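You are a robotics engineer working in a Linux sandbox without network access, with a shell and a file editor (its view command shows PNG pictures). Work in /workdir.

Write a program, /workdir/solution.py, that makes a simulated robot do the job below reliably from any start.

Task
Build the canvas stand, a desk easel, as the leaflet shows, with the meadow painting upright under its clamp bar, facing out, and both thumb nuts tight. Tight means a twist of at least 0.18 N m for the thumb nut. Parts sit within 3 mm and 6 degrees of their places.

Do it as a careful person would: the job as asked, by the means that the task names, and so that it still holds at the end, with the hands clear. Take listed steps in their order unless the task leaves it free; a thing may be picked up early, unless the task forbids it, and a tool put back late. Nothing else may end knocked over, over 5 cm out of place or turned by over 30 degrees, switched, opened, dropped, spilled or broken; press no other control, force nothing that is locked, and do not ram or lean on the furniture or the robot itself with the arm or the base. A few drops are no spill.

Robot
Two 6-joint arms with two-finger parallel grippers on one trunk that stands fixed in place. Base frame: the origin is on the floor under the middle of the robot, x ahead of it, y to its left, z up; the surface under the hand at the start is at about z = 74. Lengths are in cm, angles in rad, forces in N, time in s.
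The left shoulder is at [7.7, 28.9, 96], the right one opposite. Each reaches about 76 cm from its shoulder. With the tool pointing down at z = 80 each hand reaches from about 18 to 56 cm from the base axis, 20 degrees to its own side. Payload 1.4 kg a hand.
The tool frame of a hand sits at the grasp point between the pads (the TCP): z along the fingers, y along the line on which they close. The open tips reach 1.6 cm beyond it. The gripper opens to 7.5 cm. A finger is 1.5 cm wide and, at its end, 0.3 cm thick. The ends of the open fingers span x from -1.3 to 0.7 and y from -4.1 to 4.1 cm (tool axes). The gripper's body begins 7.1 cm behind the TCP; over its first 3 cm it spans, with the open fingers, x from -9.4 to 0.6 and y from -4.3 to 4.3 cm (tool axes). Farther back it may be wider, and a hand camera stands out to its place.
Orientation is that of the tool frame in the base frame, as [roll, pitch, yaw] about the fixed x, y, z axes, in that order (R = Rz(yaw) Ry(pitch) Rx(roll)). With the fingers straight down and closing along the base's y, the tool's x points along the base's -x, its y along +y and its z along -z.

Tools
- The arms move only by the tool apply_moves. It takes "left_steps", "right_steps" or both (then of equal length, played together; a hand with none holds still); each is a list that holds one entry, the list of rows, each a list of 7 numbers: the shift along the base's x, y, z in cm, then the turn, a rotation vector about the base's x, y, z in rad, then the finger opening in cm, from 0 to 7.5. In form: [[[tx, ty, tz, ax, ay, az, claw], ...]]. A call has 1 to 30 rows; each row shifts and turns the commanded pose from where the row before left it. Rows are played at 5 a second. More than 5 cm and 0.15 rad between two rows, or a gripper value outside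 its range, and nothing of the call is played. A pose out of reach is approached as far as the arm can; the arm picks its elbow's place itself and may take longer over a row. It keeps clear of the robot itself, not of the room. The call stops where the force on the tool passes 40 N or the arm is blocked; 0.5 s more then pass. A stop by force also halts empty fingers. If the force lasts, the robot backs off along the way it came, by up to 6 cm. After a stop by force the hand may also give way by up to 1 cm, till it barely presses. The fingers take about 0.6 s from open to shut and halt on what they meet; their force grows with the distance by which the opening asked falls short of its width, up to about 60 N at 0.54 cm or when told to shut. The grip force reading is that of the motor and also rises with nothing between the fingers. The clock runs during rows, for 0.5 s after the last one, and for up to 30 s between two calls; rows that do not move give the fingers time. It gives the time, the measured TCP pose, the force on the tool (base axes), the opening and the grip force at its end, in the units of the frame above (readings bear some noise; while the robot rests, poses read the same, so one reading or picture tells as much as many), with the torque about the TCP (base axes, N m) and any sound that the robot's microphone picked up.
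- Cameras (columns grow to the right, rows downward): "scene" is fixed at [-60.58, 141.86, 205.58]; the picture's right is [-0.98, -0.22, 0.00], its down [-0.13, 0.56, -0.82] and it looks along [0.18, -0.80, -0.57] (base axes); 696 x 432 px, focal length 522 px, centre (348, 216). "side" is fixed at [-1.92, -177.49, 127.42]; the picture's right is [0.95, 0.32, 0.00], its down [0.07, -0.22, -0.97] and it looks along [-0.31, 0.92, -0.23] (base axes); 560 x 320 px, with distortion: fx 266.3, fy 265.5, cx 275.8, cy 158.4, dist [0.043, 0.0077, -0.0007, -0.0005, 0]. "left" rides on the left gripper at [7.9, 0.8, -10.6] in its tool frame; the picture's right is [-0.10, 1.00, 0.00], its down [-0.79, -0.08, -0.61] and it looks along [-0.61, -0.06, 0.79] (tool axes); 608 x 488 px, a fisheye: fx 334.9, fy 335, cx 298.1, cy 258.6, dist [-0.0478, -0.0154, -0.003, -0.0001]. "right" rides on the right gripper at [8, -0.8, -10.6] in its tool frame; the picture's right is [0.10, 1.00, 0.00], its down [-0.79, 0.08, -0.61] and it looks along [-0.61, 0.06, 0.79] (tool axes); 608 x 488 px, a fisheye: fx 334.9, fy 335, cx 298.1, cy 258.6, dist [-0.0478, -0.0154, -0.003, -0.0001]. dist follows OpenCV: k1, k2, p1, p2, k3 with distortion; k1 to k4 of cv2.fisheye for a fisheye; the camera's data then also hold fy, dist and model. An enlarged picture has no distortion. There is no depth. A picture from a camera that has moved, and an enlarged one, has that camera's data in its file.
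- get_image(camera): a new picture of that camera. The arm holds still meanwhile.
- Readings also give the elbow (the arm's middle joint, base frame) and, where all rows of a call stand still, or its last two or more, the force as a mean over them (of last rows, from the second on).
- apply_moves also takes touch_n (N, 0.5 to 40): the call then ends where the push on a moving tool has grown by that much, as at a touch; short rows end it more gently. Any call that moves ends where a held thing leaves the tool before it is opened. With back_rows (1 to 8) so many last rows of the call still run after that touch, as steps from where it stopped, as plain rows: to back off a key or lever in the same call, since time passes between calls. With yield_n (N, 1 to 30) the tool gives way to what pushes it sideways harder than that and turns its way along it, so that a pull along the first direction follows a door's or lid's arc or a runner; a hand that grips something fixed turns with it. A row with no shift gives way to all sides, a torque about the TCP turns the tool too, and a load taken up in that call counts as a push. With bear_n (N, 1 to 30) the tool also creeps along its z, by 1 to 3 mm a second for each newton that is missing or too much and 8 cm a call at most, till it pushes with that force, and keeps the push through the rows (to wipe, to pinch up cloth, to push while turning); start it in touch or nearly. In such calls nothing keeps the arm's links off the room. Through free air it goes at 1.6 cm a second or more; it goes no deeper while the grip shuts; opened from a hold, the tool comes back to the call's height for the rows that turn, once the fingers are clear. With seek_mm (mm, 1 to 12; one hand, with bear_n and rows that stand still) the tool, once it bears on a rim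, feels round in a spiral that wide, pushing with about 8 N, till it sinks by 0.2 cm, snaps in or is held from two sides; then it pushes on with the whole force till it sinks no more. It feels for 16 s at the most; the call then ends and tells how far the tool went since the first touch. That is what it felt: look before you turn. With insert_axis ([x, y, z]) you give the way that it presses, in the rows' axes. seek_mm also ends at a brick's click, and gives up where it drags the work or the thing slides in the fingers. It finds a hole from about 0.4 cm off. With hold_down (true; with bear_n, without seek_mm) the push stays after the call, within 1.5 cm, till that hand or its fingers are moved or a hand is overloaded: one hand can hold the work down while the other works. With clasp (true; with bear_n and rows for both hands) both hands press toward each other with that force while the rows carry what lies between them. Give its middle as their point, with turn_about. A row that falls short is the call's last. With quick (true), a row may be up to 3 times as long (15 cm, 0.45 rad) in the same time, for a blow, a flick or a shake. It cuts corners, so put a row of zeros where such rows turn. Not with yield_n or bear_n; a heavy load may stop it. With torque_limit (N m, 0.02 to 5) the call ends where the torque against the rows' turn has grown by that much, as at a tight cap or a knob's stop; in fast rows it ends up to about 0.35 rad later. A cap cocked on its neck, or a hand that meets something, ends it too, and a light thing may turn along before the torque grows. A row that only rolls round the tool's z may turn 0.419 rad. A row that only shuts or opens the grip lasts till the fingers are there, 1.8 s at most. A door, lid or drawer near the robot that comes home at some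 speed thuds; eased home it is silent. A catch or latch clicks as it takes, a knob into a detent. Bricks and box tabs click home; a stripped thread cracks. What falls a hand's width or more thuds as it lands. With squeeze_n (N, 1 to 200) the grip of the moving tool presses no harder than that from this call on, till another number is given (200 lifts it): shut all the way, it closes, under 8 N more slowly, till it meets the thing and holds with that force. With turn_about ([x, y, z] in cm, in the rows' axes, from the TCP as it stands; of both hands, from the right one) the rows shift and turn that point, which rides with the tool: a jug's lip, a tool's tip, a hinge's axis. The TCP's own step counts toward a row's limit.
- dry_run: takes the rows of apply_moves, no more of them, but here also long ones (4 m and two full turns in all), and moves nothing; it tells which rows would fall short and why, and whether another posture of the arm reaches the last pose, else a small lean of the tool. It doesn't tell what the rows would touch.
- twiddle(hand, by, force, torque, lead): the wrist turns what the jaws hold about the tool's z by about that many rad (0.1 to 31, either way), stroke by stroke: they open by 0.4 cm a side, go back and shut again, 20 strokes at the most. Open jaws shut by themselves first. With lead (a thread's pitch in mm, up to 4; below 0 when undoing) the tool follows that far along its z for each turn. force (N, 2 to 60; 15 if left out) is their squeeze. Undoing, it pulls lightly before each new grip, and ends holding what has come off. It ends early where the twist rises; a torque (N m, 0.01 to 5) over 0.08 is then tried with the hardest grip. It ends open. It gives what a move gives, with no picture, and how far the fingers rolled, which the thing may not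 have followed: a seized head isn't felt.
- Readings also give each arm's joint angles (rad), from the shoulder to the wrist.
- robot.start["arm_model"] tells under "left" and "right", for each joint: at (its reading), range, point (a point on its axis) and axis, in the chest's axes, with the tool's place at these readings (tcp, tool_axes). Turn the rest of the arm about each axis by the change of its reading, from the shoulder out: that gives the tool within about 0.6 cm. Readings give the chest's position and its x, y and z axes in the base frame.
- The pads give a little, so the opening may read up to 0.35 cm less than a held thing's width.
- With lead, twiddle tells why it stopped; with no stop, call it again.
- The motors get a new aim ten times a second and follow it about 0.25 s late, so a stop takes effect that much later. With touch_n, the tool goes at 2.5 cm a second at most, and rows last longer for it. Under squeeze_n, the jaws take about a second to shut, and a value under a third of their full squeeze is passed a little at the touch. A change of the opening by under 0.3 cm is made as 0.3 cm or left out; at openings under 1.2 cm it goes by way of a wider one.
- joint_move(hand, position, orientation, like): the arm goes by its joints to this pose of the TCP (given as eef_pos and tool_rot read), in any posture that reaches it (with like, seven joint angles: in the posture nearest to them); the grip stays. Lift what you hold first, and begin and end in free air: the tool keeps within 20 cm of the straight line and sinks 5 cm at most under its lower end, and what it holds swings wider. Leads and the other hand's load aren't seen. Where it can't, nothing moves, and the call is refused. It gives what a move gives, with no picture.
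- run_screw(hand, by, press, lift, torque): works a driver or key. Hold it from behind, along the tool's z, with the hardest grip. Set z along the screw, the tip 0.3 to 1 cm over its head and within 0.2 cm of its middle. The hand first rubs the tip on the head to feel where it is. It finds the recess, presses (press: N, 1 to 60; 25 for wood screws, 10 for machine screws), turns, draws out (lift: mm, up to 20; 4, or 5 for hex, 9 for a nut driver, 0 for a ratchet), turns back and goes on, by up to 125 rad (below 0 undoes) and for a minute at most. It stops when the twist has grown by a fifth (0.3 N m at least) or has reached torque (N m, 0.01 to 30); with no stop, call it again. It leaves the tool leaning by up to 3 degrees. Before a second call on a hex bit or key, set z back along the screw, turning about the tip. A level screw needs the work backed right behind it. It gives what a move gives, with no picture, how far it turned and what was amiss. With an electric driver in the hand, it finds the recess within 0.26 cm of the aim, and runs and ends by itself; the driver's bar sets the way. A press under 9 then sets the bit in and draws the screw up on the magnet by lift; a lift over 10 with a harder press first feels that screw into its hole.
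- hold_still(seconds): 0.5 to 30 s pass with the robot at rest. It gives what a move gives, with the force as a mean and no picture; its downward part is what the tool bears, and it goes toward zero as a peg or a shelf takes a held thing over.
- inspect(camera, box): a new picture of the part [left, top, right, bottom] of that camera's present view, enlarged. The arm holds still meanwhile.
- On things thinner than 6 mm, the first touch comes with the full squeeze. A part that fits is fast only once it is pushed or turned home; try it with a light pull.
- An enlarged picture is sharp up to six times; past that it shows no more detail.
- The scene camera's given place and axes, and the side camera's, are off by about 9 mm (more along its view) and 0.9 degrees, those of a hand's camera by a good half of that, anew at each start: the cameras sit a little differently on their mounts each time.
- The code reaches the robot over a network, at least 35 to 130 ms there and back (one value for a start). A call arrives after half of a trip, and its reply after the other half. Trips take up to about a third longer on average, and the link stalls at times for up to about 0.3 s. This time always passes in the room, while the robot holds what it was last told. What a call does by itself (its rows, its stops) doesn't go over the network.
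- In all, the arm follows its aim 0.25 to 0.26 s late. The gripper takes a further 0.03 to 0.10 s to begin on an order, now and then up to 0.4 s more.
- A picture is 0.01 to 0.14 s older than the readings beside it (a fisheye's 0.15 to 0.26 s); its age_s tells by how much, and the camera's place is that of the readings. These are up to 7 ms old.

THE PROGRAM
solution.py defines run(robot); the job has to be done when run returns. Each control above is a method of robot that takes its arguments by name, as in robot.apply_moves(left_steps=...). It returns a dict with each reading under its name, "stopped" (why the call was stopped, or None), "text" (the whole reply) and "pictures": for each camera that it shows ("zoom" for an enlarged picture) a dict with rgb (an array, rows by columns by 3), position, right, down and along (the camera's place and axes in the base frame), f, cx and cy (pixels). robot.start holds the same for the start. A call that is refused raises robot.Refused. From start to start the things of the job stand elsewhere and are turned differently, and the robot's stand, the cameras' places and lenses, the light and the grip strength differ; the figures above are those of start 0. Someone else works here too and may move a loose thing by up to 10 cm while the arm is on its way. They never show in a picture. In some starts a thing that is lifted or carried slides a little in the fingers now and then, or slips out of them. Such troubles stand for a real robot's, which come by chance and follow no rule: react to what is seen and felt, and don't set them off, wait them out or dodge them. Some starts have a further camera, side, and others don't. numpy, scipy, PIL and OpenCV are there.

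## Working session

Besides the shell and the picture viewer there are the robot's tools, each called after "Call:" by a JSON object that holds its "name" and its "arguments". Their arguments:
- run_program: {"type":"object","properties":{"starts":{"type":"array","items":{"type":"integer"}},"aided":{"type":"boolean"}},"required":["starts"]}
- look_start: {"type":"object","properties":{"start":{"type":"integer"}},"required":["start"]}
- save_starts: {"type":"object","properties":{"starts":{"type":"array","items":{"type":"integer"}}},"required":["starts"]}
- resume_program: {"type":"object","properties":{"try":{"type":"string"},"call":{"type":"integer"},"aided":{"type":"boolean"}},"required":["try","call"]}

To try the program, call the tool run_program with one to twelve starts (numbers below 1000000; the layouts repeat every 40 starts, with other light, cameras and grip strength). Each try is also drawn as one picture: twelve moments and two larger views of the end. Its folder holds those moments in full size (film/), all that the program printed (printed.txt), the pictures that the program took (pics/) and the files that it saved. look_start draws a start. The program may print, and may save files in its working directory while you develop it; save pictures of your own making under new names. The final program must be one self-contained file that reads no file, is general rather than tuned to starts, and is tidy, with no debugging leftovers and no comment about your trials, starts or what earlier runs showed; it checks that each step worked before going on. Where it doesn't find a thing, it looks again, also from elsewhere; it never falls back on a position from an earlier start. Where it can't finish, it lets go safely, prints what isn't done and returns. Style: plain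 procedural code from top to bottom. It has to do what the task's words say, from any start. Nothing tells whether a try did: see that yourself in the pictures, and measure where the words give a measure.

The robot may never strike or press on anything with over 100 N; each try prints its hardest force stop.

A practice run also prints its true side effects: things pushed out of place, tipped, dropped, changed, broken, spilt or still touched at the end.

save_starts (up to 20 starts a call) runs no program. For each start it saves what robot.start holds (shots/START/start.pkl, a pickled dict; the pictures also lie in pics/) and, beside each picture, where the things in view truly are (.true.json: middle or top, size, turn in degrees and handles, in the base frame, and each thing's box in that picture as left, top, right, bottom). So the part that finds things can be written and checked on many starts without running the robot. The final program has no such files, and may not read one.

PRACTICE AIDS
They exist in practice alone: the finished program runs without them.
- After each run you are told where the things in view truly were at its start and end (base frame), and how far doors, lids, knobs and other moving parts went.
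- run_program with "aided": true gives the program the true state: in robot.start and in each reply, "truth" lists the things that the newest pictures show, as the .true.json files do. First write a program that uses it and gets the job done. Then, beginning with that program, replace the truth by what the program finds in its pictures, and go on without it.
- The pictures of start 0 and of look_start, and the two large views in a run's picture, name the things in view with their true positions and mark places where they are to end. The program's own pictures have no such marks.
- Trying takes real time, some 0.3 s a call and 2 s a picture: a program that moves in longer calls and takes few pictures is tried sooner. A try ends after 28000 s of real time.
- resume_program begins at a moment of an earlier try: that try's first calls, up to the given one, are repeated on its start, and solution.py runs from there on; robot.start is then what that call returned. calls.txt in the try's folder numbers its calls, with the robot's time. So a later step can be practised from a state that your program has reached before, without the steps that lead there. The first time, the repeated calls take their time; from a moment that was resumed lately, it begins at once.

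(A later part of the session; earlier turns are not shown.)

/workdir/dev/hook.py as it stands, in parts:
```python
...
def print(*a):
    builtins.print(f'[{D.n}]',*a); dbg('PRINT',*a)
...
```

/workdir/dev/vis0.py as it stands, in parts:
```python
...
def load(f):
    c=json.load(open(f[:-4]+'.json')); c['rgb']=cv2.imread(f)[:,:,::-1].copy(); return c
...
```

```bash
cd /workdir && cat dev/hook.py dev/trace.py dev/simplan.py dev/simall.sh dev/lg.sh; cat dev/tools.py | head -80; ls runs | tail -20; ls shots | head -50 | tr '\n' ' '
```

```text
# =============================== DEV HOOK (never in the final program)
import pickle, time, os, copy, traceback, builtins
np.set_printoptions(precision=2, suppress=True, linewidth=200)
D = SimpleNamespace(n=0, log=[], truth=None, t0=time.time(), clock=0, pics=0)
TN={'easel base':'base','easel upright':'upright','easel ledge':'ledge','back rail':'back rail','clamp bar':'clamp bar','head rail':'head rail','thumb nut':'nut','small brush cup':'cup','poppy meadow painting':'painting','canvas rest':'rest','leaflet':'leaflet'}
_f=open('dbg.txt','w')
def dbg(*a):
    builtins.print(f'[{D.n:4d} {D.clock:6.1f}]',*a,file=_f,flush=True)
def print(*a):
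    builtins.print(f'[{D.n}]',*a); dbg('PRINT',*a)
class Proxy:
    def __init__(s,r): s.r=r; s.start=r.start; s.Refused=r.Refused
    def __getattr__(s,name):
        f=getattr(s.r,name)
        def call(**kw):
            rep=f(**kw); D.n+=1
            D.clock=rep.get('clock',D.clock)
            if rep.get('truth') is not None: D.truth=rep['truth']
            D.log.append((D.n,name,kw,{k:v for k,v in rep.items() if k!='pictures'}))
            if rep.get('stopped'): dbg('STOPPED',name,rep['stopped'])
            return rep
        return call
def snapshot():
    return copy.deepcopy({k:v for k,v in vars(S).items() if k not in('robot',)})
def overlay(pic,scale=1.5):
    im=cv2.resize(pic.lens['rgb'][:,:,::-1],None,fx=scale,fy=scale,interpolation=cv2.INTER_CUBIC)
    sol=scenery(S.x) if S.things else None
    for n in list(S.things):
        e=find_edges(pic,n,S.x,2,sol)
        if e is None: continue
        u=project(pic.lens,placed(relative_chain(pic,n,S.x)[0],e.points))
        good=(np.abs(e.offset)<1.3)*e.weight*np.clip(e.agree/0.15,0,1)/np.where(e.rim,1,.4)
        for p,g,r in zip((u+.5)*scale-.5,good,e.rim):
            cv2.circle(im,(int(p[0]*16),int(p[1]*16)),int(13*scale**.5),((255,0,255) if r else (255,255,0)) if g>.5 else (0,0,255),-1,cv2.LINE_AA,4)
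    return im[::-1,::-1].copy()
def box_centre(n):
    p=placed(where(n),form_of(n).skin); return (p.min(0)+p.max(0))/2
def compare(names=None):
    if not D.truth: return ''
    th=D.truth['things'] if isinstance(D.truth,dict) else D.truth
    out=[]
    for n in (names or S.things):
        c=[t for t in th if TN.get(t['name'])==KINDS[n] and 'centre' in t]
        if c and n in S.things:
            d=min((middle_of(n)-np.array(t['centre']) for t in c),key=length)
            out.append(f'{n}:({d[0]:.1f},{d[1]:.1f},{d[2]:.1f})')
    return ' '.join(out)
_absorb=absorb
def absorb(pic,*a,**k):
    t=time.time()
    os.makedirs('st',exist_ok=True)
    pickle.dump((pic.hand,pic.lens,{k_:v for k_,v in snapshot().items() if k_ not in('floor','grey_votes','reply')},a,k),open(f'st/{D.n:04d}.pkl','wb'))
    before={n:relative_chain(pic,n,S.x)[0] for n in S.things}
    sh=_absorb(pic,*a,**k)
    mv={n:length((relative_chain(pic,n,S.x)[0]@at(*form_of(n).middle)-before[n]@at(*form_of(n).middle))[:3,3]) for n in sh if n in S.things}
    dbg('absorb',pic.hand,'zoom' if pic.lens.get('model')!='fisheye' else '',' '.join(f'{n}={v:.2f}'+(f'/{mv[n]:.2f}' if n in mv else '') for n,v in sh.items()),f'{time.time()-t:.1f}s')
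    os.makedirs('ov',exist_ok=True); cv2.imwrite(f'ov/{D.n:04d}.jpg',overlay(pic),[1,85])
    return sh
_discover=discover
def discover(pic,name,*a,**k):
    r=_discover(pic,name,*a,**k); dbg('  discover',name,np.array(r),compare([name]) if name in S.things else '')
    if name in S.things: cv2.imwrite(f'ov/{D.n:04d}.jpg',overlay(pic),[1,85])
    return r
def checkpoint(tag):
    dbg('CHECKPOINT',tag,compare()); pickle.dump(snapshot(),open(f'ck_{D.n}.pkl','wb'))
def traced(name,ck=False):
    f=globals().get(name)
    if f is None: return
    def g(*a,**k):
        t=time.time(); args=' '.join(str(v) for v in a if isinstance(v,(str,int,float)))
        if ck: checkpoint(name+' '+args)
        dbg('>',name,args)
        try: r=f(*a,**k)
        except Trouble as e:
            dbg('<',name,args,'TROUBLE',e); raise
        dbg('<',name,args,r if isinstance(r,(str,float,bool,int)) else '',f'{time.time()-t:.1f}s'); return r
    globals()[name]=g
_begin=begin
def begin(robot):
    if RESUME:
        vars(S).update(pickle.load(open(f'/workdir/runs/{RESUME[0]}/ck_{RESUME[1]}.pkl','rb'))); D.n=RESUME[1]
        robot.start=pickle.load(open(f'/workdir/runs/{RESUME[0]}/start.pkl','rb')); S.robot=robot
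    else: _begin(robot)
    pickle.dump(robot.start,open('start.pkl','wb'))
_run=run
def run(robot):
    try: _run(Proxy(robot))
    except Exception:
        dbg(traceback.format_exc()); raise
    finally:
        checkpoint('end'); pickle.dump(D.log,open('log.pkl','wb')); builtins.print('calls',D.n,'clock',D.clock,'real',round(time.time()-D.t0))
RESUME=None
for _n in ('survey','place_base','clear_site','present','take','hand_over','put_down','mount','drag','screw'): traced(_n,True)
for _n in ('choose_site','fetch','find','view','post_watcher','next_move','let_go','confirm','tighten'): traced(_n)
_glide=glide
def glide(hand,goal,*a,**k):
    n=D.n; r=_glide(hand,goal,*a,**k); e=step_of(inv(goal)@where(hand))
    dbg(f'  glide {hand} calls {D.n-n} err',(where(hand)-goal)[:3,3],np.degrees(e[:3]),'F',S.reply[hand+'_ft_force']); return r
_set_claw=set_claw
def set_claw(hand,o,*a):
    _set_claw(hand,o,*a); dbg(f'  claw {hand} {o:.2f} ->',S.arm[hand].opening,S.reply[hand+'_grasp_force'])
# plan-only simulation with true poses
import sys; sys.path.insert(0,'/workdir/dev')
from tools import *
LOG=[]
def setup(s):
    begin(load_start(s)); tp=truth_poses(s)
    for n,T in tp.items(): put(n,'table',T,np.zeros((6,6)))
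    pts=np.vstack([placed(T,form_of(n).skin) for n,T in tp.items()])
    lo=np.minimum(pts.min(0)-1.5,38); hi=pts.max(0)+1.5
    S.grey_votes=((S.floor[:,0]>lo[0])&(S.floor[:,0]<max(hi[0],lo[0]+55))&(S.floor[:,1]>min(lo[1],-57))&(S.floor[:,1]<max(hi[1],57)))*1.0
    return lo[0]
def grab(hand,name,k):
    g=GRIPS[KINDS[name]]; put(name,hand,where(hand)@inv(g.pose[k]),np.zeros((6,6))); S.arm[hand].opening=g.width[k]
def take(hand,name,way,k):
    grab(hand,name,k); LOG.append(f'{hand[0].upper()}:{name}'+(f'~{way}' if name=='painting' and way else ''))
def put_down(name,spot):
    put(name,'table',spot,np.zeros((6,6))); LOG[-1]+='>'
def hand_over(name,T,twin,k):
    grab(OTHER[holder(name)],name,k); LOG[-1]+='^'
def find(name):
    if name not in S.things: raise Trouble('unknown')
def drag(name):
    plan=G.plan_drag(name)
    put(name,'table',plan[2]@where(name),np.zeros((6,6))); LOG.append(f'{plan[0][0].upper()}:{name}:drag{plan[2][:2,3].round()}t{np.degrees(np.arccos(-plan[1][2,2])):.0f}>')
G.take,G.put_down,G.find,G.hand_over,G.drag=take,put_down,find,hand_over,drag
def sim(s):
    LOG.clear(); t=time.time(); edge=setup(s); bad=[]
    try: G.place_base()
    except Trouble as e:
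        bad.append(f'base: {e}')
        if S.site is None: print(s,bad); return
        put('base','table',S.site,np.zeros((6,6)))
    for n in SEATS:
        try: G.fetch(n,lambda h,g: seat_cost(h,n,where('base'),layout(n),g))
        except Trouble as e: bad.append(f'{e} {middle_of(n)[:2]}')
        put(n,'base',where('base')@SEATS[n][0],np.zeros((6,6)))
    print(s,f'edge {edge:.0f} site',S.site[:2,3],round(np.degrees(np.arctan2(S.site[1,0],S.site[0,0]))),' '.join(l.replace(' ','') for l in LOG if l[-1] in '>^' or '~' in l),f'{time.time()-t:.0f}s',bad,flush=True)
if __name__=='__main__':
    for s in sys.argv[1:]: sim(int(s))
export OMP_NUM_THREADS=1 OPENBLAS_NUM_THREADS=1; cd /workdir
L=${@:-$(seq 0 39)}
echo $L | tr ' ' '\n' | xargs -P 2 -n 2 python3 dev/simplan.py > tmp/s0.txt 2>&1; sort -n tmp/s0.txt | sed 's/upright/up/g; s/backrail/back/g; s/headrail/head/g; s/clampbar/clamp/g; s/painting/pt/g'
#!/bin/bash
# lg.sh RUN [from] [to] [width]
awk -v a=${2:-0} -v b=${3:-99999} '{ if (match($0,/^\[ *[0-9]+/)) n=substr($0,2,RLENGTH-1)+0; if (n>=a && n<=b) print }' $(ls -d /workdir/runs/$1* | head -1)/dbg.txt | grep -v -e CHECKP -e glide -e claw -e absorb -e ' find ' -e next_move -e '< take' -e fetch -e present -e let_go -e '> post_w' -e '< put_down' -e '< hand_over' -e discover | cut -c1-${4:-150}
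import sys,pickle,time,os
sys.path.insert(0,'/workdir/tmp'); sys.path.insert(0,'/workdir/dev')
import prog as G
from prog import *
from truth import things
from mont import mont
np.set_printoptions(precision=3,suppress=True,linewidth=200)
TN={'easel base':'base','easel upright':'upright','easel ledge':'ledge','back rail':'back rail','clamp bar':'clamp bar','head rail':'head rail','thumb nut':'nut','small brush cup':'cup','poppy meadow painting':'painting','canvas rest':'rest','leaflet':'leaflet'}
def true_pose(t):
    k=TN[t['name']]; f=SHAPES[k]; c=t['centre']; R=turn(2,np.radians(t['yaw']))
    if k=='leaflet': return at(c[0],c[1],74)@R
    if k=='painting': return at(c[0],c[1],74.8)@R
    if k=='upright': return at(c[0],c[1],74.6)@R@turn(0,-PI/2)@at(z=-11.55)
    return at(c[0],c[1],0)@R@f.lies[0]
def truth_poses(s):
    out={}
    for t in things(s):
        k=TN[t['name']]; n=k if k in KINDS else (k+' 1' if k+' 1' not in out else k+' 2')
        out[n]=true_pose(t)
    return out
def load_start(s):
    return SimpleNamespace(start=pickle.load(open(f'/workdir/shots/{s}/start.pkl','rb')))
def overlay(pic,names=None,scale=1,x=None,flip=True):
    x=S.x if x is None else x
    im=cv2.resize(pic.lens['rgb'][:,:,::-1],None,fx=scale,fy=scale,interpolation=cv2.INTER_CUBIC)
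    sol=scenery(x) if S.things else None
    for n in (names or list(S.things)):
        e=find_edges(pic,n,x,2,sol)
        if e is None: continue
        u=project(pic.lens,placed(relative_chain(pic,n,x)[0],e.points))
        good=(np.abs(e.offset)<1.3)*e.weight*np.clip(e.agree/0.15,0,1)/np.where(e.rim,1,.4)
        for p,g,r in zip((u+.5)*scale-.5,good,e.rim):
            cv2.circle(im,(int(p[0]*16),int(p[1]*16)),int(13*scale**.5),((255,0,255) if r else (255,255,0)) if g>.5 else (0,0,255),-1,cv2.LINE_AA,4)
    return im[::-1,::-1].copy() if flip else im
import glob
def run_dir(r): return sorted(glob.glob('/workdir/runs/'+r+'*'))[0]
def load_st(r,n):
    h,lens,st,a,k=pickle.load(open(f'{run_dir(r)}/st/{n:04d}.pkl','rb'))
    vars(S).update(st); return prepare(h,lens)
def load_ck(r,n):
    vars(S).update(pickle.load(open(f'{run_dir(r)}/ck_{n}.pkl','rb')))
    S.robot=SimpleNamespace(start=pickle.load(open(f'{run_dir(r)}/start.pkl','rb')))
def st_list(r): return [int(f[-8:-4]) for f in sorted(glob.glob(run_dir(r)+'/st/*.pkl'))]
def fmt(sh): return ' '.join(f'{n}={v:.2f}' for n,v in sh.items())
def plan_view(title='',k=5):
    im=np.full((int(95*k),int(130*k),3),235,np.uint8)
    px=lambda p:np.stack([(65-p[...,1])*k,(95-p[...,0])*k],-1).astype(np.int32)
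    for h in (30,-30):
        for r in (50,60,70): cv2.circle(im,tuple(px(np.array([6,h])).tolist()),r*k,(200,200,200),1)
    cv2.rectangle(im,tuple(px(np.array([17,43])).tolist()),tuple(px(np.array([0,-43])).tolist()),(80,80,80),-1)
    if getattr(S,'site',None) is not None: cv2.polylines(im,[cv2.convexHull(px(placed(S.site,form_of('base').skin)))],True,(0,0,255),1)
    for n in S.things:
        f=form_of(n); c={'leaflet':(255,255,255),'clamp bar':(60,140,60),'ledge':(40,60,120),'head rail':(40,60,120),'painting':(200,150,50),'cup':(180,180,180),'nut':(0,190,220)}.get(KINDS[n],(110,170,210))
        for T,h in zip(where(n)@f.poses,f.half):
            hull=cv2.convexHull(px(placed(T,np.stack(grid(*[(-a,a) for a in h]),-1)))); cv2.fillConvexPoly(im,hull,c); cv2.polylines(im,[hull],True,(0,0,0),1)
    cv2.putText(im,str(title),(5,20),0,0.7,(0,0,0),2); return im
014_start0
015_start0
016_start0
017_start0
018_start0
019_start0
020_start0
021_start0
022_start14
022_start15
023_start14
023_start15
024_start1
024_start14
024_start16
024_start17
024_start6
024_start8
025_start1
026_start16
0 1 10 11 12 13 14 15 16 17 18 19 2 20 21 22 23 24 25 26 27 28 29 3 30 31 32 33 34 35 36 37 38 39 4 5 6 7 8 9 
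```

```bash
cd /workdir && cut -c1-260 tmp/s0.txt | head -60
```

```text
2 edge 34 site [ 45.5 -14. ] 90 R:nut1> L:base> R:base> L:upright1^ L:upright2^ R:painting~6 R:nut2> 19s []
0 edge 19 site [ 41. -14.] 113 L:base> R:base> L:upright1^ R:upright2^ L:ledge^^ R:painting~1 R:nut1> 21s []
3 edge 24 site [ 39.5 -20. ] 113 R:backrail> R:base> R:base> R:upright1^ R:upright2^ R:ledge^ R:painting~2 R:nut1> 21s []
1 edge 17 site [ 42.5 -10. ] 113 R:nut2> L:base> R:base> L:upright1^ L:upright2^ L:ledge:drag[4.16.]t17> R:ledge^ R:backrail^ L:nut1> 33s []
4 edge 23 site [ 47. -10.] 113 R:base> L:upright1^ R:upright2^ L:ledge^^ R:backrail^ R:nut1> 22s []
5 edge 32 site [ 45.5 -14. ] 104 R:backrail> R:base> L:upright1^ L:upright2^ L:ledge^^ R:painting~6 R:nut1> 23s []
6 edge 31 site [ 42.5 -24. ] 97 R:headrail> R:nut1> L:base> R:base> L:upright1^ L:upright2^ L:ledge> R:ledge^ R:painting~1 R:clampbar:drag[-14.10.]t47> R:clampbar:drag[-7.4.]t28> R:clampbar^ L:nut2> 33s []
7 edge 26 site [ 39.5 -10. ] 104 R:backrail> L:base> R:base> L:upright1^ L:upright2^ L:ledge^ R:nut1> 20s []
8 edge 28 site [41. 22.] 76 L:upright1> R:upright2> L:base> L:base> L:upright1^ R:upright2^ L:ledge:drag[-5.-25.]t33> L:ledge:drag[-4.-2.]t29> L:backrail^ R:painting^ 27s []
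10 edge 33 site [ 44. -24.] 90 R:backrail> R:clampbar> R:base> R:base> L:upright1^ L:upright2^ R:painting~4 20s []
9 edge 34 site [ 50. -24.] 104 R:headrail> R:base> L:upright1^ L:upright2^ R:painting~5 17s []
11 edge 25 site [42.5 12. ] 90 L:upright1> R:upright2> R:base> L:base> L:ledge^ R:painting~1 L:nut1> R:nut2> 26s []
12 edge 23 site [ 38. -10.] 113 R:backrail> R:base> L:upright1^ L:upright2^ L:ledge^^ 23s []
13 edge 29 site [ 41. -26.] 97 R:backrail> L:clampbar> R:base> R:upright1^ L:upright2^ L:ledge^^ R:backrail^ R:painting~3 23s []
14 edge 28 site [ 41. -12.] 104 R:backrail> L:base> R:base> L:upright1^ R:upright2^ R:painting~4 L:nut2:drag[-5.2.]t57> L:nut2> 35s []
16 edge 35 site [ 44. -16.] 90 R:backrail> R:base> L:upright2^ L:ledge^ R:painting~1 R:headrail:drag[-20.0.]t48> L:nut2> 21s []
17 ['base: the place for the base could not be cleared']
15 edge 38 site [ 48.5 -28. ] 90 L:base:drag[-8.1.]t39> R:backrail> R:clampbar> R:headrail> R:base> L:upright1^ L:upright2^ L:ledge^^ R:painting~3 L:cup> 28s []
18 edge 24 site [ 44. -10.] 113 R:backrail> R:base> L:upright1^ R:upright2^ L:ledge^^ R:backrail^ 21s []
20 edge 27 site [ 41. -24.] 104 R:clampbar> R:headrail> R:base> L:upright1^ L:upright2^ L:ledge^^ R:backrail^ R:painting~2 L:nut2> 25s []
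19 edge 22 site [ 38. -18.] 104 R:backrail> R:clampbar> R:base> L:upright1^ L:upright2^ L:ledge^^ R:nut1> 26s []
21 edge 29 site [42.5 12. ] 67 L:nut1> L:base> L:upright1^ L:upright2> L:ledge> L:ledge^ L:backrail:drag[-8.3.]t43> R:painting^ 29s []
22 edge 32 site [44. 12.] 83 L:upright2> L:nut1> R:base> L:base> L:upright1^ L:ledge^ R:painting~2 L:nut2> 19s []
23 edge 24 site [ 39.5 -10. ] 113 R:clampbar> L:base> R:base> L:upright1^ L:upright2^ R:ledge^ R:backrail^ R:painting~3 18s []
24 edge 21 site [ 44. -10.] 113 R:nut2> L:base> R:base> L:upright1^ R:upright2^ R:backrail^ R:painting~1 R:headrail:drag[-4.-2.]t33> 25s []
26 edge 33 site [ 48.5 -18. ] 113 R:clampbar> R:headrail> R:base> L:upright1^ L:upright2^ R:backrail^ R:painting~4 19s []
25 edge 23 site [ 41. -14.] 104 R:clampbar> L:base> R:base> L:upright1^ L:upright2^ L:ledge^^ R:painting~2 L:nut2:drag[-6.-2.]t55> R:nut2> 34s []
27 edge 32 site [45.5 12. ] 76 L:nut2> L:base> L:base> L:upright1^ L:upright2> L:ledge> L:ledge^ L:painting^^ 26s []
28 edge 28 site [ 42.5 -10. ] 113 R:base> L:base> L:upright1^ L:upright2^ L:ledge^^ R:backrail^ R:painting~4 L:nut2> 18s []
30 edge 27 site [ 44. -20.] 104 R:backrail> R:clampbar> L:base> R:base> L:upright1^ L:upright2^ L:ledge^^ R:backrail^ R:painting~2 23s []
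29 edge 34 site [47. 28.] 83 L:upright1> L:upright2> L:ledge> L:base> L:base> L:ledge^ L:backrail^ R:painting^ R:clampbar^ L:headrail^ 19s []
32 edge 24 site [ 39.5 -10. ] 113 R:base> L:upright1^ R:upright2^ L:ledge^^ R:painting~2 L:nut1> 20s []
31 edge 27 site [41. 10.] 67 L:upright2> R:base> L:base> L:upright1^ L:upright2> L:ledge^ L:backrail^ R:painting~1^^ L:nut1> 27s []
33 edge 23 site [ 44. -18.] 104 R:base> L:upright1^ R:upright2^ R:ledge^ R:painting~1 16s []
34 edge 31 site [41. 14.] 90 L:upright1> L:upright2> R:base> L:ledge^ R:painting~1^^ L:nut1> 24s []
36 edge 29 site [42.5 28. ] 76 L:ledge> R:base> L:base> L:upright1^ R:upright2^ L:ledge^ R:painting~1^^^ R:headrail^ R:nut2> 29s []
35 edge 27 site [41. 10.] 67 L:upright2> L:backrail> R:base> L:base> L:upright1^ L:ledge^ R:painting^ R:nut2:drag[-4.-2.]t56> R:nut2> 33s []
37 edge 33 site [ 44. -12.] 97 R:backrail> R:base> L:upright1^ L:upright2^ L:ledge> R:painting~4 R:nut1> 23s []
38 edge 22 site [ 39.5 -10. ] 104 R:base> L:upright1^ L:upright2^ L:ledge^^ R:backrail^ L:nut1> 19s []
39 edge 30 site [ 44. -12.] 113 R:clampbar> R:nut1> L:base> R:base> L:upright1^ L:upright2^ R:painting~2 20s []
```

```bash
cd /workdir && cat > tmp/texts.py <<'E'
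import pickle,glob,re,collections
c=collections.Counter(); ex={}
for f in sorted(glob.glob('runs/02[1-6]*/log.pkl')):
    for n,name,kw,rep in pickle.load(open(f,'rb')):
        if name!='apply_moves': continue
        for l in rep['text'].split('\n'):
            if re.match(r'^(left|right)_|^clock|^chest',l): continue
            k=re.sub(r'[-\d.]+','#',l)[:330]
            k=re.sub(r'(#, )+','#, ',k)
            c[k]+=1; ex.setdefault(k,(f.split('/')[1],n))
for k,v in c.most_common(45): print(v,ex[k],k)
E
python3 tmp/texts.py
```

```text
2880 ('021_start0', 980) right joints allow a turn about the tool's z of: [#, #]
1646 ('021_start0', 981) left joints allow a turn about the tool's z of: [#, #]
183 ('024_start17', 89) stops so far: #, the hardest at # N
65 ('024_start1', 192) right hand out of reach, approached as far as the arm can: row # (row #: the arm would meet the robot's body; short by # cm and # rad)
20 ('024_start6', 558) the right upper arm leant on something, up to # N
10 ('024_start16', 570) right hand out of reach, approached as far as the arm can: row # (row #: the arm would meet the other arm; short by # cm and # rad)
5 ('023_start15', 600) stopped in row # (right hand): the force on the tool changed by as much as was asked; the commanded pose now lies on the row's line, as far along as the tool got
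3 ('024_start14', 658) stopped in row # (right hand): the torque grew by the amount asked; the commanded pose is now the measured one
3 ('024_start17', 89) stopped in row # (left hand): the force on the tool passed its limit at # N (the readings are from after the stop); the commanded pose is now the measured one
2 ('021_start0', 1071) stopped in row # (left hand): the torque grew by the amount asked; the commanded pose is now the measured one
2 ('023_start15', 108) stopped in row # (left hand): the held thing left the tool; the commanded pose is now the measured one
2 ('024_start6', 393) the right forearm leant on something, up to # N
1 ('023_start15', 327) left hand out of reach, approached as far as the arm can: row # (row #: the arm would meet the other arm; short by # cm and # rad)
1 ('024_start14', 412) stopped in row # (left hand): the force on the tool changed by as much as was asked; the commanded pose now lies on the row's line, as far along as the tool got
1 ('024_start14', 840) stopped in row # (right hand): the held thing left the tool; the commanded pose is now the measured one
1 ('024_start6', 677) heard: thud
1 ('024_start6', 1026) stopped in row # (right hand): the force on the tool passed its limit at # N (the readings are from after the stop); the commanded pose is now the measured one
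```

```bash
cd /workdir && python3 dev/crop.py 024_start14 "nut 2" 673 775; cat dev/crop.py
```

```text
# crop.py RUN NAME from to [cols] : enlarged crops round a thing (before absorb), no overlay
import sys; sys.path.insert(0,'/workdir/dev')
from tools import *
r,name,a,b=sys.argv[1],sys.argv[2],int(sys.argv[3]),int(sys.argv[4]); ims=[]
for n in st_list(r):
    if not a<=n<=b: continue
    h,lens,st,_,_=pickle.load(open(f'{run_dir(r)}/st/{n:04d}.pkl','rb')); vars(S).update(st)
    if name not in S.things: continue
    p=placed(inv(camera_chain(h,S.x)[0]),middle_of(name)[None])[0]; u=project(lens,p); w=max(20,lens['f']*2.3*form_of(name).reach/length(p))
    if p[2]<0 or not(0<u[0]<lens['rgb'].shape[1] and 0<u[1]<lens['rgb'].shape[0]): continue
    im=cv2.warpAffine(lens['rgb'][:,:,::-1],np.array([[-110/w,0,110+u[0]*110/w],[0,-110/w,110+u[1]*110/w]]),(220,220),flags=cv2.INTER_CUBIC)
    im=(255*(im/255)**0.75).astype(np.uint8)
    cv2.putText(im,f'{n} {h[0]} up={where(name)[2,2]:.1f}',(2,14),0,0.5,(255,0,255),1); ims.append(im)
mont(ims,'/workdir/tmp/b.png',int(sys.argv[5]) if len(sys.argv)>5 else 7)
```

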